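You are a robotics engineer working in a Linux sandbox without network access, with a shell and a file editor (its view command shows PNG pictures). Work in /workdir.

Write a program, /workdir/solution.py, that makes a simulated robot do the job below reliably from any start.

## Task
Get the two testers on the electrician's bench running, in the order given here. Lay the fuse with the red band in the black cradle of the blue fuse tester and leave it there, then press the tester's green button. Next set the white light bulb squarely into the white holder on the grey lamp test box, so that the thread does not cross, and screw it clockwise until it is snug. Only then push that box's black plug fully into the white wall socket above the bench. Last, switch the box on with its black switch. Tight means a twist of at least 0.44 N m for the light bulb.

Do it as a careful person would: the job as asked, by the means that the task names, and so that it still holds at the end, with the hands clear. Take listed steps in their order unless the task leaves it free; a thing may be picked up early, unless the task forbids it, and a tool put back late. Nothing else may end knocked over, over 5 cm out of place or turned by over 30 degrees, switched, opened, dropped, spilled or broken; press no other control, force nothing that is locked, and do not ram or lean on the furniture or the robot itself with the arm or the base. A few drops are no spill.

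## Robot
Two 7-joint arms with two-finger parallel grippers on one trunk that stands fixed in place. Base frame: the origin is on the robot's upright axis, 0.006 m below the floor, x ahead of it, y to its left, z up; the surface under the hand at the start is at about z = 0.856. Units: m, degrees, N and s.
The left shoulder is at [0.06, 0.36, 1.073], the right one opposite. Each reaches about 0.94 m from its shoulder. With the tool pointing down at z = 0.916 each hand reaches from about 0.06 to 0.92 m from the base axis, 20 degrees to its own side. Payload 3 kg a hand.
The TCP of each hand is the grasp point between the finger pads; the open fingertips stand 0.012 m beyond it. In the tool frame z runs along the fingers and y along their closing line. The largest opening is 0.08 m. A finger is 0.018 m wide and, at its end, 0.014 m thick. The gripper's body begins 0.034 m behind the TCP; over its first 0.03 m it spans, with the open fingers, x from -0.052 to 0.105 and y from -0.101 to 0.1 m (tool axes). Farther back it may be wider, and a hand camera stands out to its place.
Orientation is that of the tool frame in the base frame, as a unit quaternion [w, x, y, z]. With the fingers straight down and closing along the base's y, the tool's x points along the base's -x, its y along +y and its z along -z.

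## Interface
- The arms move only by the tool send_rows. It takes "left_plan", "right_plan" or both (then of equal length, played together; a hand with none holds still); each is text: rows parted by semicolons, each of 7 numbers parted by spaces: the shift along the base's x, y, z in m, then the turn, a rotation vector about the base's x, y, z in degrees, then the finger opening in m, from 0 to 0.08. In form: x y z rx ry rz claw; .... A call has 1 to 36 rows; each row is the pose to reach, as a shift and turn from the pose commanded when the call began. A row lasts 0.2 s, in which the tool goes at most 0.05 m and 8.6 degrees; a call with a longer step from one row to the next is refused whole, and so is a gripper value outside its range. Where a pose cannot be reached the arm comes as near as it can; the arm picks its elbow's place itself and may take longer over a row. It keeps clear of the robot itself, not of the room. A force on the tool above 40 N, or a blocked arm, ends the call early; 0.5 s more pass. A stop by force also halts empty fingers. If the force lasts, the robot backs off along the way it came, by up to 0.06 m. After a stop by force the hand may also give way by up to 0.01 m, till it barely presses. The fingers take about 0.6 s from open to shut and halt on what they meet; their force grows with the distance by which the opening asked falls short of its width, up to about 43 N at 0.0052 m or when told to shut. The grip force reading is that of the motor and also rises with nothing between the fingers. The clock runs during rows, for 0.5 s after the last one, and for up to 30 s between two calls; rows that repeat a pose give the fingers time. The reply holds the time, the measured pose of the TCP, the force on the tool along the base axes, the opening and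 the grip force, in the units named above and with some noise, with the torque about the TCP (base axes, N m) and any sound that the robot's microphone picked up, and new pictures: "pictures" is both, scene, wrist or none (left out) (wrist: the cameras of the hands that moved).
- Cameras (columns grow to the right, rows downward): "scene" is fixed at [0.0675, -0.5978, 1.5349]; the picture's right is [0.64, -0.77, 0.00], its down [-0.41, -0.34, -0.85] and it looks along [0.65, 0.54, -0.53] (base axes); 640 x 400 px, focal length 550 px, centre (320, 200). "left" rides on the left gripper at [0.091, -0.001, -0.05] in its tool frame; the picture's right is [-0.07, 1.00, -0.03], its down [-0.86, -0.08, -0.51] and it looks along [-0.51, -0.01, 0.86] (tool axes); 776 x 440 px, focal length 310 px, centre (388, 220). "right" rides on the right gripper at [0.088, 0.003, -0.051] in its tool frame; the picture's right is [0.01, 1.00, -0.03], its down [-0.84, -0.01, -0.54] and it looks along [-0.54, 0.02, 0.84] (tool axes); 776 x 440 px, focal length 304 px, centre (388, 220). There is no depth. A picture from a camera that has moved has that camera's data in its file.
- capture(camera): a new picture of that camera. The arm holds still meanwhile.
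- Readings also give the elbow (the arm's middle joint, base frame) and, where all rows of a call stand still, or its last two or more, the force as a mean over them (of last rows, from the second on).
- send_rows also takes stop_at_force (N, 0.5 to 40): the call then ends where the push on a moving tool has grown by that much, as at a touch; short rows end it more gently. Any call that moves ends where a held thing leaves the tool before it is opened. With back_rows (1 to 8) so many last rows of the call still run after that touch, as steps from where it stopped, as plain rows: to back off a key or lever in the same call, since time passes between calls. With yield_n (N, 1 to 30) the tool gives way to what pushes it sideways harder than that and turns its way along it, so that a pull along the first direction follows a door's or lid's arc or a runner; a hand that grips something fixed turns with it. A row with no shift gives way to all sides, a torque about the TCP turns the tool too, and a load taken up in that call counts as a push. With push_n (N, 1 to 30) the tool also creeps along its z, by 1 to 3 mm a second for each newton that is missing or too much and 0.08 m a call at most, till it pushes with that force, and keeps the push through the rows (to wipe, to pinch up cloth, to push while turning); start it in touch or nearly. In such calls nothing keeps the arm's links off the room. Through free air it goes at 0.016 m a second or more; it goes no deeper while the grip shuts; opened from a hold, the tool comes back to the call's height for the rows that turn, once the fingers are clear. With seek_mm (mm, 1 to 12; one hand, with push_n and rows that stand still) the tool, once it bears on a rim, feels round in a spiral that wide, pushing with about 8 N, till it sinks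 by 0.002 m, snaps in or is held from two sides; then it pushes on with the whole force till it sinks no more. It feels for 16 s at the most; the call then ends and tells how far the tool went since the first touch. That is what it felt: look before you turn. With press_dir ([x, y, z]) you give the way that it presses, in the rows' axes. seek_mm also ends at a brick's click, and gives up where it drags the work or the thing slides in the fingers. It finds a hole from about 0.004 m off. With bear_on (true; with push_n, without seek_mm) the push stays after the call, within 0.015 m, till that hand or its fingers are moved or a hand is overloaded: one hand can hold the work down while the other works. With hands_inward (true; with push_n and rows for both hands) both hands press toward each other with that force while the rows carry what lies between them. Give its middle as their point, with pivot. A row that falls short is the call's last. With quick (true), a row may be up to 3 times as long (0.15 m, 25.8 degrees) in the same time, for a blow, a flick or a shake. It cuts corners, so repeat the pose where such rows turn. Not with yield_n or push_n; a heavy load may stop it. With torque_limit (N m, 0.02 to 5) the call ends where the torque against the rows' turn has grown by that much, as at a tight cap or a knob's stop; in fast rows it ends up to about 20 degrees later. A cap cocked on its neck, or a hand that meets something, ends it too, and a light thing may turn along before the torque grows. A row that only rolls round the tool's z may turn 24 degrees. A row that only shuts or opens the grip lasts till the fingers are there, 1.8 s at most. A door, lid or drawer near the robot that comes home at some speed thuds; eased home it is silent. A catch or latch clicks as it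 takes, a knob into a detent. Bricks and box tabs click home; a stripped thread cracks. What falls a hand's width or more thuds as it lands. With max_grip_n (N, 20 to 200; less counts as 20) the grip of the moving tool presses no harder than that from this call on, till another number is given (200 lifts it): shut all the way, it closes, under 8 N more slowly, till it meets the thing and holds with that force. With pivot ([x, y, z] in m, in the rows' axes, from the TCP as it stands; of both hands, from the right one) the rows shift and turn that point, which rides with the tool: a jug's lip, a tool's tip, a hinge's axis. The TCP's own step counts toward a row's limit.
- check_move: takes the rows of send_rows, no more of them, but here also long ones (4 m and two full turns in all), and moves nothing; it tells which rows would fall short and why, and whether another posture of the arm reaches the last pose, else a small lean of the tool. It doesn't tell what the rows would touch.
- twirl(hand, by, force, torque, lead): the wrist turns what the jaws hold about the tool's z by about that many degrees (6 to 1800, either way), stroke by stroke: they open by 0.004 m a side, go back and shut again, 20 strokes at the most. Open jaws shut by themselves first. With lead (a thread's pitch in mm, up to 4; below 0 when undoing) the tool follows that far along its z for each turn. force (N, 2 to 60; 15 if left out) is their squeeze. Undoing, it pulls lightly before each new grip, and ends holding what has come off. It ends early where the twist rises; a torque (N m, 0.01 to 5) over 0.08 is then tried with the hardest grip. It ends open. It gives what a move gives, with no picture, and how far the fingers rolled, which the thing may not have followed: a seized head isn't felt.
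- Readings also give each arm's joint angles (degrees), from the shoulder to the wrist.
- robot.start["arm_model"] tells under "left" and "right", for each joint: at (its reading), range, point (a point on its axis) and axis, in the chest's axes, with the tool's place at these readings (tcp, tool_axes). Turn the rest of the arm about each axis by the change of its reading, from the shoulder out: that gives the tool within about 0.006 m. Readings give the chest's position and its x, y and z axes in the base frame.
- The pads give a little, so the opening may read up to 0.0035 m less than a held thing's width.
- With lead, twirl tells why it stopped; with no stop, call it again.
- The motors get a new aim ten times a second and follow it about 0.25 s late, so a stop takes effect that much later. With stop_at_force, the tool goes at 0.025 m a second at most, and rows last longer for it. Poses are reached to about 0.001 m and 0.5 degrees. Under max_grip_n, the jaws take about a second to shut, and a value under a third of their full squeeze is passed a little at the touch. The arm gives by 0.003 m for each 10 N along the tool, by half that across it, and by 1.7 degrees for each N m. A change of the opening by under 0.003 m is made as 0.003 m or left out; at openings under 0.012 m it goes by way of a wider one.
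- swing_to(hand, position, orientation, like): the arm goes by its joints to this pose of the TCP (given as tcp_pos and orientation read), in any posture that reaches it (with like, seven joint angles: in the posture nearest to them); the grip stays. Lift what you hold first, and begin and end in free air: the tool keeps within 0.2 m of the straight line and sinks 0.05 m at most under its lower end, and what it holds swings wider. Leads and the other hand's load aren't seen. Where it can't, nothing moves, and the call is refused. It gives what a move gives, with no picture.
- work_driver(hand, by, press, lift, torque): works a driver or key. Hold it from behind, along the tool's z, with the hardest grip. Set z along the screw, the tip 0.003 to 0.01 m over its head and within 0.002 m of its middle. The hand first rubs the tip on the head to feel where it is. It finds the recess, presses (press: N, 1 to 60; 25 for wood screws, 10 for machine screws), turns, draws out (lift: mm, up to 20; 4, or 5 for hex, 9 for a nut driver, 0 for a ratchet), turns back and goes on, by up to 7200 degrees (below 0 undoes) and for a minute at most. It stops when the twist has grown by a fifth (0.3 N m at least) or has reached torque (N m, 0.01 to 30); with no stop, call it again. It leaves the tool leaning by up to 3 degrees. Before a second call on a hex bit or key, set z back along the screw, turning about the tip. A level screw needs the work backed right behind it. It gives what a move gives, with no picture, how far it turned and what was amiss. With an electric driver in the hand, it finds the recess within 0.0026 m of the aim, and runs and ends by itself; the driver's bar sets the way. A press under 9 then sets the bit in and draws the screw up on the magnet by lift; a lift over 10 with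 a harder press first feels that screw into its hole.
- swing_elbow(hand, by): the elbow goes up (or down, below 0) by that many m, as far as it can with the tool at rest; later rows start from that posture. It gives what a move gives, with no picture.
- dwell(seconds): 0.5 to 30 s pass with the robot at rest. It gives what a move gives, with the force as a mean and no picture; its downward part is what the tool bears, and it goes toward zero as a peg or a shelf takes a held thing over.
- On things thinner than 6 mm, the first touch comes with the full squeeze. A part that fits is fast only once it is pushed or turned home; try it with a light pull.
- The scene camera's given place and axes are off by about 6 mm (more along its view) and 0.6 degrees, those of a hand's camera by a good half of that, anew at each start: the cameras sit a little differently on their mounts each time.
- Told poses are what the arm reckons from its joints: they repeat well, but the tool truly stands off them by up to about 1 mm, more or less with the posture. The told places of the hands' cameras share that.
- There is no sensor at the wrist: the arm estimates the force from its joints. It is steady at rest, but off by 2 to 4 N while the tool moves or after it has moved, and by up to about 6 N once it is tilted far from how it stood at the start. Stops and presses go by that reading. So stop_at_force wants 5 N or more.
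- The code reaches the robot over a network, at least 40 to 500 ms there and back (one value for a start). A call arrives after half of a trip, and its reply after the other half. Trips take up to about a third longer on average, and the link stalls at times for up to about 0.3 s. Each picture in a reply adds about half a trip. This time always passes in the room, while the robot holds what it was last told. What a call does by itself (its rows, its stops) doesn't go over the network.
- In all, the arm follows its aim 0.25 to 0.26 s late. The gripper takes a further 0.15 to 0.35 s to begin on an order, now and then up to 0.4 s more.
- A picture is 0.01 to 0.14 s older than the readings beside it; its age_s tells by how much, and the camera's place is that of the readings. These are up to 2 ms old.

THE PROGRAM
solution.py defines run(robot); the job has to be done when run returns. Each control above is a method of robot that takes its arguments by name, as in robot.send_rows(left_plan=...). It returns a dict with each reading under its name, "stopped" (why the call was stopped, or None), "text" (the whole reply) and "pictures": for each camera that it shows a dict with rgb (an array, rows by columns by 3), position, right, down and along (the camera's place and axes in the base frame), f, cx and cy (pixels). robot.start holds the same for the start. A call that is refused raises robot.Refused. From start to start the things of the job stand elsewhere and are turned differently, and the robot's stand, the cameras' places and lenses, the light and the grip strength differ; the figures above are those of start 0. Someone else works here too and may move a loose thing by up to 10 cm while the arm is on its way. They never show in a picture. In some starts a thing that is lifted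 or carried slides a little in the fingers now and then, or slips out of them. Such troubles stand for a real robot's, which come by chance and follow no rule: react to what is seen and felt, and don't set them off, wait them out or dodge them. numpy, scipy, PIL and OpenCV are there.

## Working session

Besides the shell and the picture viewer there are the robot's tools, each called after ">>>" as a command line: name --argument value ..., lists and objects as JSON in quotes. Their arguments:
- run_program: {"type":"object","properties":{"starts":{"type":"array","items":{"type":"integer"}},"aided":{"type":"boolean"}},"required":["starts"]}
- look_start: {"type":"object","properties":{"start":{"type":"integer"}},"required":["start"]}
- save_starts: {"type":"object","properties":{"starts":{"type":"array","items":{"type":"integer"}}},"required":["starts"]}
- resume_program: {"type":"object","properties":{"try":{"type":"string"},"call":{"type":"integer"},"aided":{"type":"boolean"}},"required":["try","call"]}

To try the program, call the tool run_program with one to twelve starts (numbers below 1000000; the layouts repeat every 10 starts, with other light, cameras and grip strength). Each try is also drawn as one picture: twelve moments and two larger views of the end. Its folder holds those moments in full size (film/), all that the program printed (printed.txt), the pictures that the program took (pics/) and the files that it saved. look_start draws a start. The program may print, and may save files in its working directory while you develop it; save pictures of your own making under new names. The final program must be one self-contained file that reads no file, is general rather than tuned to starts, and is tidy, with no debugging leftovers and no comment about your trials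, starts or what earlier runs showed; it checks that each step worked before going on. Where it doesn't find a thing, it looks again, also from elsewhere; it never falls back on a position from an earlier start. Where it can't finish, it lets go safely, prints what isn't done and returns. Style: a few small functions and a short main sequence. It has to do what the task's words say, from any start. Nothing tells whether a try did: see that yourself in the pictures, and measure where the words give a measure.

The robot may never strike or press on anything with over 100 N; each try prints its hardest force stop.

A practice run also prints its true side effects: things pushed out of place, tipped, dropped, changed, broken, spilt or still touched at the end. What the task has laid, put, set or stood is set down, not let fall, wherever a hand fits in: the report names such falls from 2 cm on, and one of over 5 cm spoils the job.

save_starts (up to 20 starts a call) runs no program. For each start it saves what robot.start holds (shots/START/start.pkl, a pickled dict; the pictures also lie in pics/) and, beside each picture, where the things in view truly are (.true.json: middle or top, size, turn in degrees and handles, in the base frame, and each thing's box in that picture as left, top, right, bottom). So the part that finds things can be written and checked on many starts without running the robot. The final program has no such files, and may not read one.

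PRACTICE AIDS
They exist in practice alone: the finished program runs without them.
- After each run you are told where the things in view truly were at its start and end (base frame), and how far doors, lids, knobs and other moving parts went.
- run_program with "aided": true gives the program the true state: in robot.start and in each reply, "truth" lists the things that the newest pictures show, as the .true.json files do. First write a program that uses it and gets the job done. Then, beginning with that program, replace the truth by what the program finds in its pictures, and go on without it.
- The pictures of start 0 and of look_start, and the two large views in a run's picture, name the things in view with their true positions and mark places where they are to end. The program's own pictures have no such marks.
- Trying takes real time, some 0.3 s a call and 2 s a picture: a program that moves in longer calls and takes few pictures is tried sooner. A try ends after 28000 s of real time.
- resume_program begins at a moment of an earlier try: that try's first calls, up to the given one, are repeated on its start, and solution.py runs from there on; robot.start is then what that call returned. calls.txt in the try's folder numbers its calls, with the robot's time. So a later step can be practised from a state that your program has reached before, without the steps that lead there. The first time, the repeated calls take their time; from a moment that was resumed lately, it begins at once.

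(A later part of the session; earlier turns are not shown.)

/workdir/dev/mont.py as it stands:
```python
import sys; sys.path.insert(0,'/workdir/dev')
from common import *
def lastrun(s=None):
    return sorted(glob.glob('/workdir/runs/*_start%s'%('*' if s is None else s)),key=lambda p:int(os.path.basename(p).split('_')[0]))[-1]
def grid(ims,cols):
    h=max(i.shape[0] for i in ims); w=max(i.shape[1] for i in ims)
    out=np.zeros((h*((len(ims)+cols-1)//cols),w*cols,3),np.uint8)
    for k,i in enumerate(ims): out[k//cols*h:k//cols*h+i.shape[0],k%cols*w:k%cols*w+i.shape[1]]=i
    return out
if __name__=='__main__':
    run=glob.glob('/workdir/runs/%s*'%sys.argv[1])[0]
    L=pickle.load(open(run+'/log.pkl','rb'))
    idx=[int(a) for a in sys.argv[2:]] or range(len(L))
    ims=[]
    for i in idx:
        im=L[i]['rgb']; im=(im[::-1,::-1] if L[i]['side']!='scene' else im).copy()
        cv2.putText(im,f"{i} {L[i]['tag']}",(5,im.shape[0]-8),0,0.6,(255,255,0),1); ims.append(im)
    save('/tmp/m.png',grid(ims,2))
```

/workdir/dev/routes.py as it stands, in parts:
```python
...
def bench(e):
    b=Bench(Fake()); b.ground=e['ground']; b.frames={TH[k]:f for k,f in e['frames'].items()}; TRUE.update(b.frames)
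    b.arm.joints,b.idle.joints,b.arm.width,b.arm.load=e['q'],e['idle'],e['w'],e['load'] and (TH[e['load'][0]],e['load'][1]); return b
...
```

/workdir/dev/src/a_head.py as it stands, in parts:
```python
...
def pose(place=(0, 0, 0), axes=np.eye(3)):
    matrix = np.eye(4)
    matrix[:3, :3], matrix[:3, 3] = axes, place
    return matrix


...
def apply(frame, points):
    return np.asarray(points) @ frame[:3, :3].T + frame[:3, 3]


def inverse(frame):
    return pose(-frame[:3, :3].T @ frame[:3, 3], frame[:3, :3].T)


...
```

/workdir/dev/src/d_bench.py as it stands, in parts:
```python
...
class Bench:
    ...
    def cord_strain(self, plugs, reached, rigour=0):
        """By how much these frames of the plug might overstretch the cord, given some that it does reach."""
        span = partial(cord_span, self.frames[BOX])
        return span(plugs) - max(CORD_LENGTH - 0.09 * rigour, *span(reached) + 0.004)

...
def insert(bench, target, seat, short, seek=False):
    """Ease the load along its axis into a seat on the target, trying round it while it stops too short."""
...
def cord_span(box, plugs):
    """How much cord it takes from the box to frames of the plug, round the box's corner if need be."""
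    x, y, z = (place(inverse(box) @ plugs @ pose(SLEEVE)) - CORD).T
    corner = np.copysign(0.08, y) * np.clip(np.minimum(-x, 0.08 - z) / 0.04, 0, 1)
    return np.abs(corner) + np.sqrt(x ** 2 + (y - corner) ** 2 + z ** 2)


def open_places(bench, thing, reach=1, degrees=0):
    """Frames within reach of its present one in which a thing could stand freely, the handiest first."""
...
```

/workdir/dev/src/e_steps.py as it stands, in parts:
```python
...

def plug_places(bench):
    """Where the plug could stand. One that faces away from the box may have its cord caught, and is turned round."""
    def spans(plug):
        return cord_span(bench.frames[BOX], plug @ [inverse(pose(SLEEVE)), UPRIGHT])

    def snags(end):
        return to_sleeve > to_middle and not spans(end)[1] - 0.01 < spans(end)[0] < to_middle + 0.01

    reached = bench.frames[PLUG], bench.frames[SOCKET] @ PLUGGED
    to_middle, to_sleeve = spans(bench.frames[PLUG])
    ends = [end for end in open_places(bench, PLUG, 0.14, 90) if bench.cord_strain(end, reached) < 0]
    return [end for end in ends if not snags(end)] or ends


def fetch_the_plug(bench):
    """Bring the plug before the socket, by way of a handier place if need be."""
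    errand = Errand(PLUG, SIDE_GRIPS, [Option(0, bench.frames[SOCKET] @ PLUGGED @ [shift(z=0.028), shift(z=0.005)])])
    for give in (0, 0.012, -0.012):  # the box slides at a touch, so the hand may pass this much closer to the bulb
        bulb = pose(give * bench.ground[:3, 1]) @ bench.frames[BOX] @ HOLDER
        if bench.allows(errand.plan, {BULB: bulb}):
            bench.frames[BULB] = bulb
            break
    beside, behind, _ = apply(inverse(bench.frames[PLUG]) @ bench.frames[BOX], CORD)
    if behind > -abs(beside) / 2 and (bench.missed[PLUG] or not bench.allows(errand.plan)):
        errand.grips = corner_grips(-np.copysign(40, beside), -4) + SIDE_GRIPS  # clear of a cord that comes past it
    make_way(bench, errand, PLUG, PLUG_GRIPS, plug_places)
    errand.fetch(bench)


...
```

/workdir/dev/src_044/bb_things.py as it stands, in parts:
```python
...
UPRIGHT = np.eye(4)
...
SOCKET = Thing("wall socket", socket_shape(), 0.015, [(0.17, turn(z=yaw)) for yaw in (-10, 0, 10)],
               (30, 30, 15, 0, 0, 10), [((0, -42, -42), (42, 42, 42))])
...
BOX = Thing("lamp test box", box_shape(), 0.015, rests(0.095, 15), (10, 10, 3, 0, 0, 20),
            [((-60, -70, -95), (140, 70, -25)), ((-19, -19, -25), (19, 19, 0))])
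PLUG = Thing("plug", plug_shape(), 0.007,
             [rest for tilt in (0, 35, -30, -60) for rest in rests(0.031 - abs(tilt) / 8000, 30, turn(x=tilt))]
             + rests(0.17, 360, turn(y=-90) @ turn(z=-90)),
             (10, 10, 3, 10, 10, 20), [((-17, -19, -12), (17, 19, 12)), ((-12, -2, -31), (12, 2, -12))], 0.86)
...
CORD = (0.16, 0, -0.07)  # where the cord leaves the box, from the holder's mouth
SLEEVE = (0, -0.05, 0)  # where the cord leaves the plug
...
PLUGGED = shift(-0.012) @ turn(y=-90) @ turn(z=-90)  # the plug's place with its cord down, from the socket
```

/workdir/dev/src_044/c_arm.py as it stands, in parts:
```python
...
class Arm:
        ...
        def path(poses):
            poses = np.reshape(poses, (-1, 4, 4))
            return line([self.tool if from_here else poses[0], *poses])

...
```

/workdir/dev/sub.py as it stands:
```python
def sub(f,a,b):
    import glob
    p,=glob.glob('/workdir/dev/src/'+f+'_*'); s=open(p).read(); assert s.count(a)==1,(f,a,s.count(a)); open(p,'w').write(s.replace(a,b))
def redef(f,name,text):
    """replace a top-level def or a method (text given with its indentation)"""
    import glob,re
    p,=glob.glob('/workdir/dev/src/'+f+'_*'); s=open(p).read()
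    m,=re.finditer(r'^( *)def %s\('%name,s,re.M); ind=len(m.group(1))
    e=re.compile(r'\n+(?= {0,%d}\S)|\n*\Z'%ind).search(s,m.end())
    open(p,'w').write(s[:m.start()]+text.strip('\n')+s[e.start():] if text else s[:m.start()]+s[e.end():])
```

```bash
cd /workdir; cat dev/pp; cat dev/jit.py; cat dev/replay.py; cat dev/dbg.py dev/dbg2.py
```

```text
#!/bin/bash
# usage: dev/pp STEPS cases...   (offline planner on two cores)
s=$1; shift; printf '%s\n' "$@" | timeout ${T:-560} xargs -P2 -n1 python3 /workdir/dev/plan.py $s 2>&1 | grep -v "^ \|^Trace"
"""python3 dev/jit.py RUN:fit count : plan the plug from a recorded state, jittered"""
import sys; sys.path.insert(0,'/workdir/dev')
from replay import *
run,n=sys.argv[1].split(':'); r=np.random.default_rng(0)
for k in range(int(sys.argv[2])):
    b,F=state(run,int(n)); u=lambda s:r.uniform(-s,s,3)*(k>0)
    b.frames[PLUG]=TRUE[PLUG]=pose(u(.002)*(1,1,0))@b.frames[PLUG]@turn(*u(3))
    b.frames[BULB]=b.frames[BOX]@HOLDER; b.arm.robot.w=.04; b.arm.robot.swing_to('right',0,0,np.degrees(b.arm.joints)); OUT.clear(); t=time.time()
    try: fetch_the_plug(b)
    except Failed as e: say('FAILED',e)
    print(run,*[o for o in OUT if o[0]!='<'],'%.0fs'%(time.time()-t),flush=True)
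"""bench state of a run at a fit index, and reasons why options fail"""
import sys; sys.path.insert(0,'/workdir/dev')
import plan
from plan import *
from collections import Counter
def state(run,n):
    d=glob.glob('/workdir/runs/%s*'%run)[0]; F=pickle.load(open(d+'/fits.pkl','rb')); L=pickle.load(open(d+'/log.pkl','rb'))
    TH={t.name:t for t in vars(plan).values() if isinstance(t,Thing)}; b=Bench(Fake())
    for kind,name,fr,V in F[:n+1]:
        if kind=='fit' and 'yellow' not in name and 'blue' not in name: b.frames[TH[name]]=fr
        if kind=='fit' and name=='wall socket': b.ground=raised(fr,-.17)
    r=L[V[-1][0]]['reply']
    for a in(b.arm,b.idle): a.read(r,UPRIGHT)
    TRUE.update(b.frames); return b,F
def names(blocks):
    return [([k for k,c in FURNITURE.items() if np.allclose(c[0],lo)]+[t.name for t in TRUE for c in t.bulk if np.allclose(MM*np.array(c[0]),lo)]+['robot'])[0] for f,lo,hi in blocks]
def reasons(arm,O,blocks,here=False,top=12):
    ex={}; N=names(blocks)
    for o in O:
        path=line([arm.tool if here else o.poses[0],*o.poses]); g=hand_clearance(o.poses,o.opening,blocks)
        if g>-.005: g=hand_clearance(path,o.opening,blocks)
        if g<-.005 and not here: continue
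        key='%s>%s'%(plan._tool(o.poses[1]),plan._tool(o.poses[-1]))
        if g<.003: k='hand %s %.0f'%(N[np.argmin([hand_clearance(path,o.opening,[b]) for b in blocks])],g*1000)
        else:
            S,ok=arm.chain.solve(o.poses[0],SEED_POSTURES); S=[arm.joints] if here else S[ok]
            for n in range(2,len(o.poses)+1):
                P=arm.chain.follow(line([path[0],*o.poses[:n]]),S) if len(S) else []
                if not len(P): break
            if not len(P): k='lost%d'%(n-1) if len(S) else 'unreach'
            else:
                c=np.array([[clearance(arm.chain.limbs(p),[b]) for b in blocks] for p in P]); i=c.min(1).argmax()
                k='%s %d/%d limb %s %.0f gap %.0f'%('OK' if c[i].min()>.005 else 'no',(c.min(1)>.005).sum(),len(P),N[c[i].argmin()],c[i].min()*1000,g*1000)
        ex.setdefault(key,Counter())[k]+=1
    for k,v in sorted(ex.items(),key=lambda e:-sum(s[:2] in('OK','no') for s in e[1]))[:top]: print(' ',k,dict(v.most_common(5)))
def fresh(name):
    G,F=case(name); b=Bench(Fake()); b.ground=G; TRUE.update({vars(plan)[k]:G@v for k,v in F.items()}); TRUE[SOCKET]=G@shift(z=.17); b.frames=dict(TRUE)
    for a in(b.arm,b.idle): a.move(rest_pose(a))
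    return b
def show(b,n,f): f=inverse(b.ground)@f; print(n,place(f).round(3),'yaw %.0f tilt %.0f top->%.0f'%(heading(f[:,0]),angle(f[:3,2],(0,0,1)),heading(f[:,2])))
def perpose(arm,O,blocks,top=10):
    N=names(blocks); R=[]
    for o in O:
        segs=[line([a,a,c]) for a,c in zip(o.poses,o.poses[1:])]; g=[hand_clearance(p,o.opening,blocks) for p in segs]; R.append((min(g),o,g,segs))
    seen=Counter()
    for m,o,g,segs in sorted(R,key=lambda e:-e[0]):
        key='%s>%s'%(plan._tool(o.poses[1]),plan._tool(o.poses[-1])); seen[key]+=1
        if seen[key]>1: continue
        if len(seen)>top: break
        S,ok=arm.chain.solve(o.poses[-1],SEED_POSTURES); L=max([clearance(arm.chain.limbs([s]),blocks) for s in S[ok]],default=-1)
        S,ok=arm.chain.solve(o.poses[0],SEED_POSTURES); L0=max([clearance(arm.chain.limbs([s]),blocks) for s in S[ok]],default=-1)
        print('  c%.1f'%o.cost,key,'limbs %.0f %.0f'%(L0*1000,L*1000),[('%.0f'%(x*1000))+(N[np.argmin([hand_clearance(p,o.opening,[k]) for k in blocks])][:6] if x<.004 else '') for x,p in zip(g,segs)])
def ends(b,grips,lo=-.02):
    e=Errand(PLUG,grips,[]); bl=b.blocks(PLUG); N=names(bl); home=b.frames[SOCKET]@PLUGGED; seen=set()
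    for g in list(e.free_grips(b))[::-1]:
        k=plan._tool(home@g.hold)
        if k in seen: continue
        seen.add(k); out=[]; m=1
        for T in (g.poses[1],home@shift(z=.005)@g.hold,home@shift(z=.028)@g.hold):
            S,ok=b.arm.chain.solve(T,SEED_POSTURES); c=np.array([[clearance(b.arm.chain.limbs([s]),[x]) for x in bl] for s in S[ok]]); h=[hand_clearance([T],.05,[x]) for x in bl]; m=min(m,*h)
            out.append('%.0f %s '%(1000*min(h),N[np.argmin(h)][:6])+('/ %.0f %s'%(1000*c.min(1).max(),N[c[c.min(1).argmax()].argmin()][:6]) if ok.any() else 'unreach'))
        if m>lo: print('  ',plan._tool(g.poses[1]),k,out)

# ---- debug hooks (development only)
import pickle, builtins, time
np.set_printoptions(precision=4,suppress=True,linewidth=200)
LOG=[]; TRUTH={}
def log(*a):
    with open('log.txt','a') as f: builtins.print(*a,file=f)
class Spy:
    def __init__(s,robot):
        s.r=robot; s.start=robot.start; s.Refused=robot.Refused; s.n=0; s.last=robot.start; s.tag=''
        s.truth(robot.start)
        if 'arm_model' not in s.start: s.start['arm_model']=pickle.load(open('/workdir/shots/0/start.pkl','rb'))['arm_model']
        for c,p in robot.start.get('pictures',{}).items(): s.keep(c,p)
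    def truth(s,r):
        for t in r.get('truth') or []: TRUTH[t['name']]=t
    def keep(s,c,p):
        e=dict(p); e.update(side=c,tag=f'{s.n} {s.tag}',truth=dict(TRUTH),reply={k:v for k,v in s.last.items() if k not in('pictures','truth','text')}); LOG.append(e)
    def __getattr__(s,name):
        def call(**kw):
            s.n+=1
            try: r=getattr(s.r,name)(**kw)
            except s.Refused as e: log(s.n,name,'REFUSED',e,kw if name!='send_rows' else ''); raise
            s.truth(r)
            if 't' in r: s.last=r
            for c,p in r.get('pictures',{}).items(): s.keep(c,p); log(f'.{s.n} picture {len(LOG)-1}')
            if 't' in r:
                side=kw.get('hand') or ('left' if 'left_plan' in kw else 'right')
                q=np.array(r[side+'_joint angles'])
                lim={k:v for k,v in kw.items() if k not in('left_plan','right_plan','hand','position','orientation','like')}
                log(('!' if r['stopped'] or r.get('heard') else '.')+str(s.n),name,side[0],'t',r['t'],r[side+'_tcp_pos'],'F',r[side+'_contact_force'],'M',r[side+'_moment'],'w',r[side+'_gripper_width'],'q',q.round().astype(int).tolist(),
                    'dq %.1f'%np.abs(q-kw['like']).max() if 'like' in kw else '',lim or '',r.get('heard',''),(r['stopped'] or '')[:130])
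            return r
        return call
_run=run
def run(robot):
    global SPY
    SPY=Spy(robot); t=time.process_time()
    try: _run(SPY)
    finally:
        pickle.dump(LOG,open('log.pkl','wb')); log('cpu',round(time.process_time()-t),'pictures',len(LOG))

# ---- more debug hooks: errors against the truth
def _true(name):
    T=TRUTH
    try:
        if name.endswith(' fuse'): t=T[name]; return np.array(t['centre']),t
        if name=='fuse tester': t=T['fuse cradle']; return apply(pose(t['top'])@turn(z=t['yaw']+90),(.085,-.046,.008)),t
        if name=='bulb': t=T['light bulb']; return np.array(t['centre']),t
        if name=='lamp test box': t=T['lamp test box']; return apply(pose(t['centre'])@turn(z=t['yaw']),(-.04,0,.0475)),t
        if name=='plug': t=T['lamp test box plug']; return np.array(t['centre']),t
        if name=='wall socket': t=T['lamp test box socket']; return apply(pose(t['centre'])@turn(z=t['yaw']+90),(-.011,0,0)),t
    except KeyError: pass
    return None,None
def _err(thing,F):
    p,t=_true(thing.name); c=apply(F,{'bulb':(0,0,-.0265),'plug':(0,0,-.0095)}.get(thing.name,(0,0,0)))
    s='yaw %.0f tilt %.1f'%(heading(F[:,0]),angle(F[:3,2],(0,0,1)))
    return f'{c.round(3)} {s}' if p is None else f'err {((c-p)*1000).round(1)} {s} (true {t["yaw"]:.0f} {t.get("tilt")})'
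FITS=[]; _last=[None]
def _wrap(owner,name,after=None,before=None):
    f=owner[name] if isinstance(owner,dict) else getattr(owner,name)
    def g(*a,**k):
        if before: before(*a,**k)
        r=f(*a,**k)
        if after: after(r,*a,**k)
        return r
    g.__name__=f.__name__; g.__doc__=f.__doc__
    if isinstance(owner,dict): owner[name]=g
    else: setattr(owner,name,g)
_G=globals()
def _m(): m=_last[0]; return 'sup %.2f ev %.0f'%(m.support,m.evidence)
def _note(kind,thing,F,n=1):
    FITS.append((kind,thing.name,F,[(len(LOG)-n+i,_cams[len(LOG)-n+i]) for i in range(n)])); log(f'#{len(FITS)-1} [{SPY.n}]',kind,thing.name,_m(),_err(thing,F))
_cams={}
def _tool(T): return 'head %.0f lean %.0f xz %.1f'%(heading(T[:,2]) if T[2,2]>-.999 else heading(-T[:,0]),angle(T[:3,2],(0,0,-1)),T[2,0])
_wrap(Arm,'picture',lambda v,a:_cams.__setitem__(len(LOG)-1,v.camera))
_wrap(Shape,'fit',lambda r,*a,**k:_last.__setitem__(0,r))
_wrap(_G,'best_of',lambda r,*a:_last.__setitem__(0,r))
_wrap(Arm,'calibrate',lambda r,a:log('# calib',a.side,_m(),(place(a.mount_error)*1000).round(1)))
_wrap(Thing,'fit',lambda r,t,v,g:_note('fit',t,r.frame,len(v)))
_confirm=Bench.confirm
def _c(b,t,v):
    try: return _confirm(b,t,v)
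    finally: _note('confirm',t,_last[0].frame)
Bench.confirm=_c
_grip=[None]
def _held(r,arm):
    t,grip=arm.load[0],_grip[0]; _last[0]=r[0]
    _note('held',t,_last[0].frame); mv,sp=difference(inverse(grip),inverse(arm.tool)@_last[0].frame); log('#    slide',(mv*1000).round(1),sp.round(1),'w',arm.width)
_wrap(_G,'check_load',_held,lambda arm:_grip.__setitem__(0,arm.load[1]))
_wrap(_G,'twist',lambda r,*a:log('# twisted %.0f'%r))
def _glow(r,v,m):
    l=v.sample(v.project(m+lathe([(0.014,-0.005),(0.014,0.012)]))[None])[0]@LIGHT; l=l[np.isfinite(l)]; log('# glows',r,len(l),'%.2f %.3f'%(l.mean(),l.std()/l.mean()))
_wrap(View,'glows',_glow)
def _chosen(r,arm,options,blocks,*a,**k):
    o=r[0]
    if len(o.poses)>1 and 'patience' not in k: log('# chose','cost %.1f'%o.cost,_tool(o.poses[1]),'->',_tool([*o.poses,*o.later][-1]),'gap',*('%.0f'%(1000*hand_clearance(line([P[0],*P]),o.opening,blocks)) for P in(o.poses,o.later) if len(P)),'open %.3f'%o.opening)
_wrap(Arm,'choose',_chosen)
for _n in ('find_the_bench','lay_the_fuse','press_the_button','fit_the_bulb','make_room_at_the_box','set_down','plug_in','switch_on'):
    if _n in _G: _wrap(_G,_n,before=lambda *a,_n=_n,**k:(log('##',_n,'call',SPY.n,'cpu %.0f'%time.process_time()),setattr(SPY,'tag',_n)))
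STEPS=[_G[s.__name__] for s in STEPS]
_route=Arm.route
def _r(arm,goal,lack):
    n=[0,1]
    def l(s,rigour): n[:]=n[0]+1,rigour; return lack(s,rigour)
    S=_route(arm,goal,l)
    if n[1]<.7: log('# route',n[0],'rigour %.2f'%n[1],len(S))
    return S
Arm.route=_r
_quiet=[0]
_wrap(Bench,'allows',lambda r,*a:(_quiet.__setitem__(0,0),log('. allows',r)),lambda *a:_quiet.__setitem__(0,1))
_wrap(Failed,'__init__',before=lambda s,*a:_quiet[0] or log('#! FAILED',*a))
_run2=run
def run(robot):
    try: _run2(robot)
    finally: pickle.dump(FITS,open('fits.pkl','wb'))
```

```bash
cd /workdir; dev/mk; (time dev/pp plug 0 1 2 3 4 5 6 7 8 9) 2>&1 | cut -c1-220 | tail -60; dev/pp fuse 5 2>&1 | cut -c1-220 | tail
```

```text
ok  0 plug [c0.8 62/30/-0.5>7/60/+0.9 gap27/33 o50 1s] <L3 r1.00 s2 d4 0s> calls 22 1s
ok  1 plug [c6.5 -7/24/+0.3>-17/109/+0.9 gap8/7 o50 0s] <L198 r1.00 s6 d9 1s> calls 31 2s
ok  3 plug [c3.0 40/44/-0.6>-11/60/+0.9 gap8/32 o50 0s] <L108 r1.00 s5 d5 0s> calls 24 2s
ok  2 plug [c0.0 -51/0/-0.0>-51/0/-0.0 gap56/38 o50 1s] <L13 r1.00 s3 d1 0s> put plug [-0.19 -0.11] -135 [c0.8 129/30/+0.5>-6/60/-0.9 gap47/18 o50 0s] <L250 r1.00 s7 d5 1s> calls 44 10s
ok  5 plug [c1.4 -62/21/-0.3>3/70/+0.9 gap11/24 o50 1s] <L3 r1.00 s2 d4 0s> calls 28 3s
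ok  6 plug [c2.2 55/17/-0.2>12/100/-1.0 gap14/10 o50 0s] <L61 r1.00 s4 d6 0s> calls 26 2s
ok  4 plug [c4.0 6/30/-0.4>69/40/-0.6 gap17/11 o68 0s] <L63 r1.00 s4 d5 0s> put plug [-0.14  0.01] 104 [c-3.5 -31/20/-0.3>21/77/+0.6 gap36/36 o68 1s] <L138 r1.00 s5 d8 1s> calls 55 12s
ok  7 plug [c4.5 -13/40/-0.6>-73/30/-0.5 gap12/16 o56 0s] <L66 r1.00 s4 d2 0s> put plug [-0.11  0.01] -78 [c-3.2 -33/20/+0.3>-11/103/+0.6 gap21/36 o68 0s] <L74 r1.00 s4 d7 0s> calls 49 8s
ok  9 plug [c2.1 62/50/+0.8>17/41/-0.6 gap14/24 o50 1s] <L68 r1.00 s4 d4 0s> calls 20 2s
ok  8 plug [c5.5 12/41/+0.6>7/50/-0.8 gap7/17 o50 0s] <L3470 r0.42 s10 d8 19s> calls 32 20s

real	0m39.761s
user	1m0.794s
sys	0m8.618s
ok  5 fuse [c0.2 153/10/+0.2>85/10/+0.2 gap9/26 o28 0s] <L59 r1.00 s5 d2 0s> calls 35 3s
```

```bash
cd /workdir; cat > /tmp/e.py <<'EOF'
import sys; sys.path.insert(0,'dev')
from sub import *
redef('e','plug_places','''def cord_source(bench):
    """Where the cord leaves the box, as seen from the plug."""
    return apply(inverse(bench.frames[PLUG]) @ bench.frames[BOX], CORD)


def plug_places(bench):
    """Where the plug could stand. One that faces away from the box may have its cord caught, and is turned to it."""
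    def spans(frame):
        return cord_span(bench.frames[BOX], frame @ [inverse(pose(SLEEVE)), UPRIGHT])

    def snags(end):
        unwinds = cord_source(bench)[0] * (inverse(plug) @ end)[1, 0] >= 0
        return to_sleeve > to_middle and not (unwinds and spans(end)[1] - 0.01 < spans(end)[0] < to_middle + 0.01)

    plug, home = bench.frames[PLUG], bench.frames[SOCKET] @ PLUGGED
    to_middle, to_sleeve = spans(plug)
    ends = [end for end in open_places(bench, PLUG, 0.14, 90) if bench.cord_strain(end, (plug, home)) < 0]
    return [end for end in ends if not snags(end)] or ends
''')
sub('e','''    beside, behind, _ = apply(inverse(bench.frames[PLUG]) @ bench.frames[BOX], CORD)
''','''    beside, behind, _ = cord_source(bench)
''')
EOF
python3 /tmp/e.py; dev/mk; dev/pp plug 2 4 7 | cut -c1-250; ls runs | tail -12
```

```text
ok  2 plug [c0.0 -51/0/-0.0>-51/0/-0.0 gap56/38 o50 1s] <L13 r1.00 s3 d1 0s> put plug [-0.19 -0.11] -135 [c0.8 129/30/+0.5>-6/60/-0.9 gap47/18 o50 0s] <L250 r1.00 s7 d5 1s> calls 44 10s
ok  4 plug [c4.4 31/28/-0.3>-97/31/-0.5 gap11/19 o68 0s] <L331 r1.00 s8 d4 1s> put plug [-0.14  0.01] -76 [c-3.8 149/10/+0.2>13/84/-0.6 gap49/39 o68 1s] <L211 r1.00 s4 d7 0s> calls 51 11s
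ok  7 plug [c4.5 -13/40/-0.6>-73/30/-0.5 gap12/16 o56 0s] <L66 r1.00 s4 d2 0s> put plug [-0.11  0.01] -78 [c-3.2 -33/20/+0.3>-11/103/+0.6 gap21/36 o68 0s] <L74 r1.00 s4 d7 0s> calls 49 8s
041_start7
041_start8
042_start14
042_start7
043_start14
043_start7
044_start16
044_start2
044_start5
044_start7
045_start7
046_start7
```

>>> run_program --starts '[17,24,27,34]' --aided true

```text
start 17: the program ran to its end; ended at 595 s after 318 calls; force stops 0; side effects: none; picture: runs/047_start17/film.png
truly, at the start (base frame, m): red fuse middle [0.395, 0.271, 0.864], turned 54.0 degrees; fuse cradle top [0.497, 0.288, 0.897], turned -86.0 degrees; fuse test button middle [0.585, 0.249, 0.901], slid to -0.0 (shut 0.0, open 0.004); lamp test box middle [0.842, -0.09, 0.903], turned -117.0 degrees; lamp test box plug middle [0.917, -0.258, 0.878], turned -13.0 degrees; lamp test box socket middle [0.963, -0.324, 1.026], turned -85.0 degrees; lamp test switch middle [0.746, -0.098, 0.885], turned to -0.0 degrees (shut 0.0, open 50.0); earths drawer middle [0.857, -0.132, 1.378], slid to 0.0254 (shut 0.0, open 0.128); markers drawer middle [0.857, -0.132, 1.248], slid to 0.0253 (shut 0.0, open 0.128); saddles drawer middle [0.882, -0.13, 1.313], slid to -0.0 (shut 0.0, open 0.128); cable connector middle [0.803, 0.244, 1.369], turned -102.0 degrees; crimps drawer middle [0.875, -0.03, 1.313], slid to 0.0 (shut 0.0, open 0.128); caps drawer middle [0.833, 0.168, 1.313], slid to 0.0255 (shut 0.0, open 0.128); studs drawer middle [0.875, -0.03, 1.378], slid to 0.0 (shut 0.0, open 0.128); lock rings drawer middle [0.875, -0.03, 1.248], slid to 0.0 (shut 0.0, open 0.128); ties packet middle [0.824, 0.066, 1.441], turned -89.0 degrees
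truly, at the end (base frame, m): red fuse middle [0.496, 0.29, 0.906], turned 95.0 degrees; fuse cradle top [0.497, 0.288, 0.897], turned -86.0 degrees; fuse test button middle [0.585, 0.249, 0.901], slid to -0.0 (shut 0.0, open 0.004); lamp test box middle [0.846, -0.095, 0.903], turned -114.0 degrees; lamp test box plug middle [0.91, -0.309, 0.873], turned -58.0 degrees; lamp test box socket middle [0.963, -0.324, 1.026], turned -85.0 degrees; lamp test switch middle [0.751, -0.108, 0.885], turned to -0.0 degrees (shut 0.0, open 50.0); voltage pen middle [0.48, 0.509, 0.865], turned -75.0 degrees; cable connector middle [0.512, -0.494, 0.866], turned 5.0 degrees; double socket plate middle [0.461, -0.262, 0.869], turned -84.0 degrees; cable connector middle [0.492, -0.539, 0.866], turned 103.0 degrees; double socket plate middle [0.462, -0.261, 0.86], turned -88.0 degrees; fuse tester middle [0.537, 0.29, 0.882], turned -86.0 degrees; cable connector middle [0.552, -0.493, 0.866], turned -54.0 degrees; cable connector middle [0.486, -0.591, 0.866], turned -171.0 degrees; cable connector middle [0.539, -0.53, 0.866], turned 71.0 degrees
truly, parts that move: fuse test button slides from 0 (shut) to 4 (open) mm: -0 at the start, -0 to 2.7 on the way, -0 at the end; lamp test switch turns from 0 (shut) to 50 (open) degrees: -0 at the start, -0 to -0 on the way, -0 at the end; earths drawer slides from 0 (shut) to 128 (open) mm: 25.4 at the start, 25.4 to 25.4 on the way, 25.4 at the end; markers drawer slides from 0 (shut) to 128 (open) mm: 25.3 at the start, 25.3 to 25.3 on the way, 25.3 at the end; saddles drawer slides from 0 (shut) to 128 (open) mm: -0 at the start, -0 to -0 on the way, -0 at the end; crimps drawer slides from 0 (shut) to 128 (open) mm: 0 at the start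, 0 to 0 on the way, 0 at the end; caps drawer slides from 0 (shut) to 128 (open) mm: 25.5 at the start, 25.5 to 25.5 on the way, 25.5 at the end; studs drawer slides from 0 (shut) to 128 (open) mm: 0 at the start, 0 to 0 on the way, 0 at the end
Not done, as the right hand finds no clear way: plug in, switch on

start 24: the program ran to its end; ended at 579 s after 288 calls; force stops 0; side effects: none; picture: runs/047_start24/film.png
truly, at the start (base frame, m): red fuse middle [0.409, 0.076, 0.855], turned -133.0 degrees; fuse cradle top [0.48, 0.271, 0.888], turned -85.0 degrees; fuse test button middle [0.568, 0.233, 0.892], slid to -0.0 (shut 0.0, open 0.004); lamp test box middle [0.839, -0.032, 0.894], turned -136.0 degrees; lamp test box plug middle [0.922, -0.267, 0.867], turned 19.0 degrees; lamp test box socket middle [0.964, -0.326, 1.017], turned -85.0 degrees; lamp test switch middle [0.746, -0.007, 0.876], turned to -0.0 degrees (shut 0.0, open 50.0); earths drawer middle [0.857, -0.135, 1.369], slid to 0.0253 (shut 0.0, open 0.128); sleeving drawer middle [0.822, 0.264, 1.434], slid to 0.0252 (shut 0.0, open 0.128); blanks drawer middle [0.831, 0.164, 1.369], slid to 0.0252 (shut 0.0, open 0.128); sleeving packet middle [0.825, 0.264, 1.432], turned -85.0 degrees; saddles drawer middle [0.882, -0.133, 1.304], slid to -0.0 (shut 0.0, open 0.128); markers drawer middle [0.882, -0.133, 1.239], slid to -0.0 (shut 0.0, open 0.128); chocs drawer middle [0.847, 0.266, 1.369], slid to 0.0 (shut 0.0, open 0.128); lugs packet middle [0.821, 0.364, 1.367], turned -89.0 degrees; tails drawer middle [0.847, 0.266, 1.304], slid to 0.0 (shut 0.0, open 0.128)
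truly, at the end (base frame, m): red fuse middle [0.48, 0.27, 0.897], turned -85.0 degrees; fuse cradle top [0.48, 0.271, 0.888], turned -85.0 degrees; fuse test button middle [0.568, 0.233, 0.892], slid to -0.0 (shut 0.0, open 0.004); lamp test box middle [0.838, -0.031, 0.894], turned -139.0 degrees; lamp test box plug middle [0.95, -0.327, 1.017], turned -85.0 degrees; lamp test box socket middle [0.964, -0.326, 1.017], turned -85.0 degrees; lamp test switch middle [0.746, -0.003, 0.887], turned to 50.0 degrees (shut 0.0, open 50.0); voltage pen middle [0.474, 0.502, 0.856], turned -75.0 degrees; double socket plate middle [0.462, -0.269, 0.86], turned -84.0 degrees; cable connector middle [0.515, -0.5, 0.857], turned 5.0 degrees; cable connector middle [0.495, -0.546, 0.857], turned 104.0 degrees; double socket plate middle [0.463, -0.268, 0.851], turned -87.0 degrees; fuse tester middle [0.52, 0.274, 0.873], turned -85.0 degrees
truly, parts that move: fuse test button slides from 0 (shut) to 4 (open) mm: -0 at the start, -0 to 3.4 on the way, -0 at the end; lamp test switch turns from 0 (shut) to 50 (open) degrees: -0 at the start, -0 to 50 on the way, 50 at the end; earths drawer slides from 0 (shut) to 128 (open) mm: 25.3 at the start, 25.3 to 25.3 on the way, 25.3 at the end; sleeving drawer slides from 0 (shut) to 128 (open) mm: 25.2 at the start, 25.2 to 25.2 on the way, 25.2 at the end; blanks drawer slides from 0 (shut) to 128 (open) mm: 25.2 at the start, 25.2 to 25.2 on the way, 25.2 at the end; saddles drawer slides from 0 (shut) to 128 (open) mm: -0 at the start, -0 to -0 on the way, -0 at the end; markers drawer slides from 0 (shut) to 128 (open) mm: -0 at the start, -0 to -0 on the way, -0 at the end; chocs drawer slides from 0 (shut) to 128 (open) mm: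 0 at the start, 0 to 0 on the way, 0 at the end

start 27: the program ran to its end; ended at 478 s after 250 calls; force stops 0; side effects: none; picture: runs/047_start27/film.png
truly, at the start (base frame, m): red fuse middle [0.395, 0.271, 0.856], turned 54.0 degrees; fuse cradle top [0.497, 0.288, 0.888], turned -86.0 degrees; fuse test button middle [0.585, 0.249, 0.892], slid to -0.0 (shut 0.0, open 0.004); lamp test box middle [0.842, -0.09, 0.894], turned -117.0 degrees; lamp test box plug middle [0.917, -0.258, 0.87], turned -13.0 degrees; lamp test box socket middle [0.963, -0.323, 1.017], turned -85.0 degrees; lamp test switch middle [0.746, -0.098, 0.876], turned to -0.0 degrees (shut 0.0, open 50.0); cable connector middle [0.803, 0.244, 1.36], turned -101.0 degrees; ferrules drawer middle [0.833, 0.168, 1.434], slid to 0.0254 (shut 0.0, open 0.128); links packet middle [0.801, 0.366, 1.302], turned -89.0 degrees; couplers drawer middle [0.833, 0.168, 1.239], slid to 0.0253 (shut 0.0, open 0.128); chocs drawer middle [0.851, 0.27, 1.369], slid to 0.0 (shut 0.0, open 0.128); blanks drawer middle [0.859, 0.17, 1.369], slid to 0.0 (shut 0.0, open 0.128); tails drawer middle [0.851, 0.27, 1.304], slid to 0.0 (shut 0.0, open 0.128); ties packet middle [0.824, 0.067, 1.432], turned -89.0 degrees; links drawer middle [0.818, 0.367, 1.304], slid to 0.025 (shut 0.0, open 0.128)
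truly, at the end (base frame, m): red fuse middle [0.495, 0.289, 0.897], turned 96.0 degrees; fuse cradle top [0.497, 0.288, 0.888], turned -86.0 degrees; fuse test button middle [0.585, 0.249, 0.892], slid to -0.0 (shut 0.0, open 0.004); lamp test box middle [0.841, -0.091, 0.894], turned -118.0 degrees; lamp test box plug middle [0.855, -0.292, 0.866], turned -50.0 degrees; lamp test box socket middle [0.963, -0.323, 1.017], turned -85.0 degrees; lamp test switch middle [0.745, -0.097, 0.876], turned to -0.0 degrees (shut 0.0, open 50.0); voltage pen middle [0.48, 0.509, 0.856], turned -75.0 degrees; cable connector middle [0.512, -0.494, 0.857], turned 5.0 degrees; double socket plate middle [0.461, -0.262, 0.86], turned -84.0 degrees; cable connector middle [0.492, -0.539, 0.857], turned 103.0 degrees; double socket plate middle [0.462, -0.261, 0.851], turned -88.0 degrees; fuse tester middle [0.537, 0.29, 0.873], turned -86.0 degrees
truly, parts that move: fuse test button slides from 0 (shut) to 4 (open) mm: -0 at the start, -0 to 3 on the way, -0 at the end; lamp test switch turns from 0 (shut) to 50 (open) degrees: -0 at the start, -0 to -0 on the way, -0 at the end; ferrules drawer slides from 0 (shut) to 128 (open) mm: 25.4 at the start, 25.4 to 25.4 on the way, 25.4 at the end; couplers drawer slides from 0 (shut) to 128 (open) mm: 25.3 at the start, 25.3 to 25.3 on the way, 25.3 at the end; chocs drawer slides from 0 (shut) to 128 (open) mm: 0 at the start, 0 to 0 on the way, 0 at the end; blanks drawer slides from 0 (shut) to 128 (open) mm: 0 at the start, 0 to 0 on the way, 0 at the end; tails drawer slides from 0 (shut) to 128 (open) mm: 0 at the start, 0 to 0 on the way, 0 at the end; links drawer slides from 0 (shut) to 128 (open) mm: 25 at the start,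 25 to 25 on the way, 25 at the end
Not done, as the right hand finds no clear way: plug in, switch on

start 34: the program ran to its end; ended at 509 s after 282 calls; force stops 0; side effects: none; picture: runs/047_start34/film.png
truly, at the start (base frame, m): red fuse middle [0.409, 0.076, 0.867], turned -133.0 degrees; fuse cradle top [0.48, 0.271, 0.899], turned -85.0 degrees; fuse test button middle [0.568, 0.233, 0.903], slid to -0.0 (shut 0.0, open 0.004); lamp test box middle [0.839, -0.032, 0.905], turned -136.0 degrees; lamp test box plug middle [0.922, -0.267, 0.878], turned 19.0 degrees; lamp test box socket middle [0.964, -0.326, 1.028], turned -85.0 degrees; lamp test switch middle [0.746, -0.007, 0.887], turned to -0.0 degrees (shut 0.0, open 50.0); spares drawer middle [0.839, 0.064, 1.315], slid to 0.0253 (shut 0.0, open 0.128); caps drawer middle [0.856, 0.166, 1.315], slid to -0.0 (shut 0.0, open 0.128); couplers drawer middle [0.856, 0.166, 1.25], slid to -0.0 (shut 0.0, open 0.128); tails drawer middle [0.847, 0.266, 1.315], slid to 0.0 (shut 0.0, open 0.128); ferrules drawer middle [0.831, 0.164, 1.445], slid to 0.0253 (shut 0.0, open 0.128); blanks drawer middle [0.856, 0.166, 1.38], slid to 0.0 (shut 0.0, open 0.128); buttons drawer middle [0.847, 0.266, 1.25], slid to 0.0 (shut 0.0, open 0.128); chocs drawer middle [0.847, 0.266, 1.38], slid to 0.0 (shut 0.0, open 0.128); bushes drawer middle [0.865, 0.067, 1.25], slid to 0.0 (shut 0.0, open 0.128)
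truly, at the end (base frame, m): red fuse middle [0.478, 0.272, 0.908], turned -83.0 degrees; fuse cradle top [0.48, 0.271, 0.899], turned -85.0 degrees; fuse test button middle [0.569, 0.233, 0.903], slid to -0.0 (shut 0.0, open 0.004); lamp test box middle [0.839, -0.031, 0.905], turned -136.0 degrees; lamp test box plug middle [0.95, -0.327, 1.028], turned -85.0 degrees; lamp test box socket middle [0.964, -0.326, 1.028], turned -85.0 degrees; lamp test switch middle [0.746, -0.007, 0.899], turned to 50.0 degrees (shut 0.0, open 50.0); voltage pen middle [0.474, 0.502, 0.867], turned -75.0 degrees; double socket plate middle [0.462, -0.269, 0.871], turned -84.0 degrees; cable connector middle [0.515, -0.5, 0.868], turned 5.0 degrees; cable connector middle [0.495, -0.546, 0.868], turned 104.0 degrees; double socket plate middle [0.463, -0.268, 0.862], turned -87.0 degrees; fuse tester middle [0.52, 0.274, 0.884], turned -85.0 degrees; cable connector middle [0.555, -0.499, 0.868], turned -54.0 degrees; cable connector middle [0.49, -0.598, 0.868], turned -170.0 degrees; cable connector middle [0.542, -0.536, 0.868], turned 72.0 degrees
truly, parts that move: fuse test button slides from 0 (shut) to 4 (open) mm: -0 at the start, -0 to 2.7 on the way, -0 at the end; lamp test switch turns from 0 (shut) to 50 (open) degrees: -0 at the start, -0 to 50 on the way, 50 at the end; spares drawer slides from 0 (shut) to 128 (open) mm: 25.3 at the start, 25.3 to 25.3 on the way, 25.3 at the end; caps drawer slides from 0 (shut) to 128 (open) mm: -0 at the start, -0 to -0 on the way, -0 at the end; couplers drawer slides from 0 (shut) to 128 (open) mm: -0 at the start, -0 to -0 on the way, -0 at the end; tails drawer slides from 0 (shut) to 128 (open) mm: 0 at the start, 0 to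 0 on the way, 0 at the end; ferrules drawer slides from 0 (shut) to 128 (open) mm: 25.3 at the start, 25.3 to 25.3 on the way, 25.3 at the end; blanks drawer slides from 0 (shut) to 128 (open) mm: 0 at the start, 0 to 0 on the way, 0 at the end
```

```bash
cd /workdir; A='## plug_in' W=170 dev/lg 047_start17 '^[!]|FAILED|chose|slide|route|fit plug|held'; A='## plug_in' W=170 dev/lg 047_start27 '^[!]|FAILED|chose|slide|route|fit plug|held'
```

```text
=== 047_start17
#28 [166] fit plug sup 0.64 ev 138 err [-0.1 -0.2 -0.1] yaw -19 tilt 14.9 (true -19 16)
# chose cost 4.0 -13/35/-0.6 -> -79/20/-0.3 gap 8 13 open 0.056
#30 [173] held plug sup 0.47 ev 20 err [8.9 -3.4 -0.5] yaw -26 tilt 14.1 (true -27 10)
# slide [-11.2 2.7 12.1] [-0.9 2.7 7.7] w 0.0433
# chose cost 0.0 -81/23/-0.4 -> -81/23/-0.4 gap 2 open 0.053
#31 [177] held plug sup 0.46 ev 19 err [1.2 0.2 0.1] yaw -81 tilt 6.0 (true -81 7)
# slide [7.2 0.3 -4.4] [-3.1 4.6 3.2] w 0.0418
!178 r t 331.2 [0.839, -0.3255, 0.9031] F [-1.2, -0.3, -0.9] M [-0.02, -0.4, 0.12] w 0.0418 {'force': 6} 
#32 [191] fit plug sup 0.69 ev 108 err [0.3 -0.1 -0.1] yaw -69 tilt 22.8 (true -68 22)
# chose cost 3.6 24/17/-0.3 -> 21/40/-0.6 gap 10 11 open 0.050
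!195 r t 370.7 [0.8691, -0.3062, 0.9165] F [0.9, -0.5, 3.7] M [0.0, 0.02, 0.07] w 0.0496 {'force': 9} 
#! FAILED something is in the way of the plug
#34 [208] fit plug sup 0.52 ev 51 err [1.3 0.7 -0.6] yaw -65 tilt 42.9 (true -63 45)
#35 [215] fit plug sup 0.66 ev 66 err [2.3 -2.9 -1.8] yaw -66 tilt 41.9 (true -63 45)
#36 [223] fit plug sup 0.56 ev 60 err [0.7 0.8 -0.8] yaw -66 tilt 43.9 (true -63 45)
#37 [229] fit plug sup 0.68 ev 63 err [1.5 -1.6 -2.1] yaw -63 tilt 48.3 (true -63 45)
#38 [237] fit plug sup 0.59 ev 67 err [0.9 1.1 -0.4] yaw -66 tilt 43.6 (true -63 45)
# chose cost 9.3 -9/8/0.1 -> 15/51/0.7 gap 6 25 open 0.050
#! FAILED the plug is no longer where it was
#40 [257] fit plug sup 0.75 ev 128 err [0.9 0.6 0.4] yaw -51 tilt 17.8 (true -50 18)
# chose cost 8.3 -37/14/0.1 -> -4/110/0.9 gap 12 11 open 0.050
!264 r t 492.7 [0.8781, -0.3004, 0.918] F [0.2, -0.9, 1.5] M [-0.13, -0.04, 0.17] w 0.0496 {'force': 9} 
#! FAILED something is in the way of the plug
#42 [280] fit plug sup 0.68 ev 140 err [0.5 0.2 0.4] yaw -56 tilt 44.3 (true -57 44)
# chose cost 2.9 -20/34/-0.2 -> 17/100/-1.0 gap 6 10 open 0.050
!284 r t 526.3 [0.8767, -0.2821, 0.897] F [-1.9, 0.1, 1.2] M [-0.08, -0.17, 0.13] w 0.05 {'force': 9} 
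#! FAILED something is in the way of the plug
#44 [295] fit plug sup 0.48 ev 39 err [-11.4 -5.7 -11.2] yaw 123 tilt 32.1 (true -58 70)
#45 [305] fit plug sup 0.65 ev 94 err [-2.8 5.1 -6.5] yaw -51 tilt 13.2 (true -58 70)
#46 [316] fit plug sup 0.69 ev 124 err [1. 0.5 0.5] yaw -57 tilt 71.6 (true -58 70)
#! FAILED the right hand finds no clear way
=== 047_start27
#27 [156] fit plug sup 0.69 ev 137 err [-0.2 -0.8 0.4] yaw -20 tilt 16.3 (true -20 16)
# chose cost 4.0 -12/36/-0.6 -> -80/20/-0.3 gap 14 12 open 0.056
#29 [166] held plug sup 0.55 ev 22 err [-0.5 0.9 0.2] yaw -24 tilt 5.7 (true -25 5)
# slide [-1. 1.8 2.5] [2.7 11.2 3.9] w 0.0409
# chose cost 0.0 -74/31/-0.5 -> -74/31/-0.5 gap 12 open 0.051
#30 [170] held plug sup 0.53 ev 19 err [0.9 1.1 -0.4] yaw -80 tilt 0.2 (true -81 2)
# slide [0.1 -0.3 1.5] [-0. -0.1 -0.] w 0.0406
!171 r t 322.5 [0.8414, -0.3354, 0.8921] F [0.5, 1.4, -0.3] M [-0.1, 0.03, -0.01] w 0.0406 {'force': 6} 
#31 [183] fit plug sup 0.49 ev 66 err [-10.5 10.6 2.] yaw -32 tilt 29.3 (true -50 65)
#32 [193] fit plug sup 0.65 ev 96 err [-5.2 3.8 -4.] yaw -44 tilt 14.0 (true -50 65)
#33 [205] fit plug sup 0.69 ev 144 err [0. 0. 0.4] yaw -51 tilt 64.1 (true -50 65)
#! FAILED the right hand finds no clear way
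#34 [216] fit plug sup 0.69 ev 150 err [-0. -0.3 0.2] yaw -51 tilt 63.9 (true -50 65)
#! FAILED the right hand finds no clear way
#35 [226] fit plug sup 0.69 ev 148 err [0.2 -0.1 0.4] yaw -51 tilt 64.7 (true -50 65)
#! FAILED the right hand finds no clear way
#36 [237] fit plug sup 0.68 ev 145 err [-0.2 -0.2 0.2] yaw -52 tilt 64.1 (true -50 65)
#! FAILED the right hand finds no clear way
#37 [248] fit plug sup 0.68 ev 144 err [0.1 0.1 0.3] yaw -51 tilt 64.7 (true -50 65)
#! FAILED the right hand finds no clear way
```

```bash
cd /workdir; cat dev/fits.py dev/pics.py; python3 dev/fits.py 047_start27 27 34
```

```text
import sys; sys.path.insert(0,'/workdir/dev')
from vis import *
d=sorted(glob.glob('/workdir/runs/%s*'%sys.argv[1]))[0]; L=logof(d); F=pickle.load(open(d+'/fits.pkl','rb'))
TH={t.name:t for t in globals().values() if isinstance(t,Thing)}; ims=[]
for i in map(int,sys.argv[2:]):
    kind,n,fr,V=F[i]
    for k,c in V:
        v=View(L[k],c); v.rgb=L[k]['rgb']; ims.append(overlay(v,TH[n].shape,fr,380,1.6,0.7,f'#{i} p{k} {kind} {n}'))
save('/tmp/m.png',grid(ims,min(4,len(ims))))
"""python3 dev/pics.py RUN pic.. (fN = first picture of fit N) -> /tmp/m.png, upright, small"""
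import sys; sys.path.insert(0,'/workdir/dev')
from mont import *
ims=[]
for a in sys.argv[1:]:
    if 'start' in a: d=glob.glob('/workdir/runs/%s*'%a)[0]; L=pickle.load(open(d+'/log.pkl','rb')); F=pickle.load(open(d+'/fits.pkl','rb')); continue
    for k in ([k for k,c in F[int(a[1:])][3]] if a[0]=='f' else [int(a)]):
        im=L[k]['rgb']; im=cv2.resize(im[::-1,::-1] if L[k]['down'][2]>0 or (abs(L[k]['down'][2])<.3 and L[k]['down'][0]>0) else im,(466,264),interpolation=cv2.INTER_AREA)
        cv2.putText(im,f"{a} p{k} {L[k]['tag']}",(5,255),0,0.5,(255,255,0),1); ims.append(im)
save('/tmp/m.png',grid(ims,min(3,len(ims))))
```

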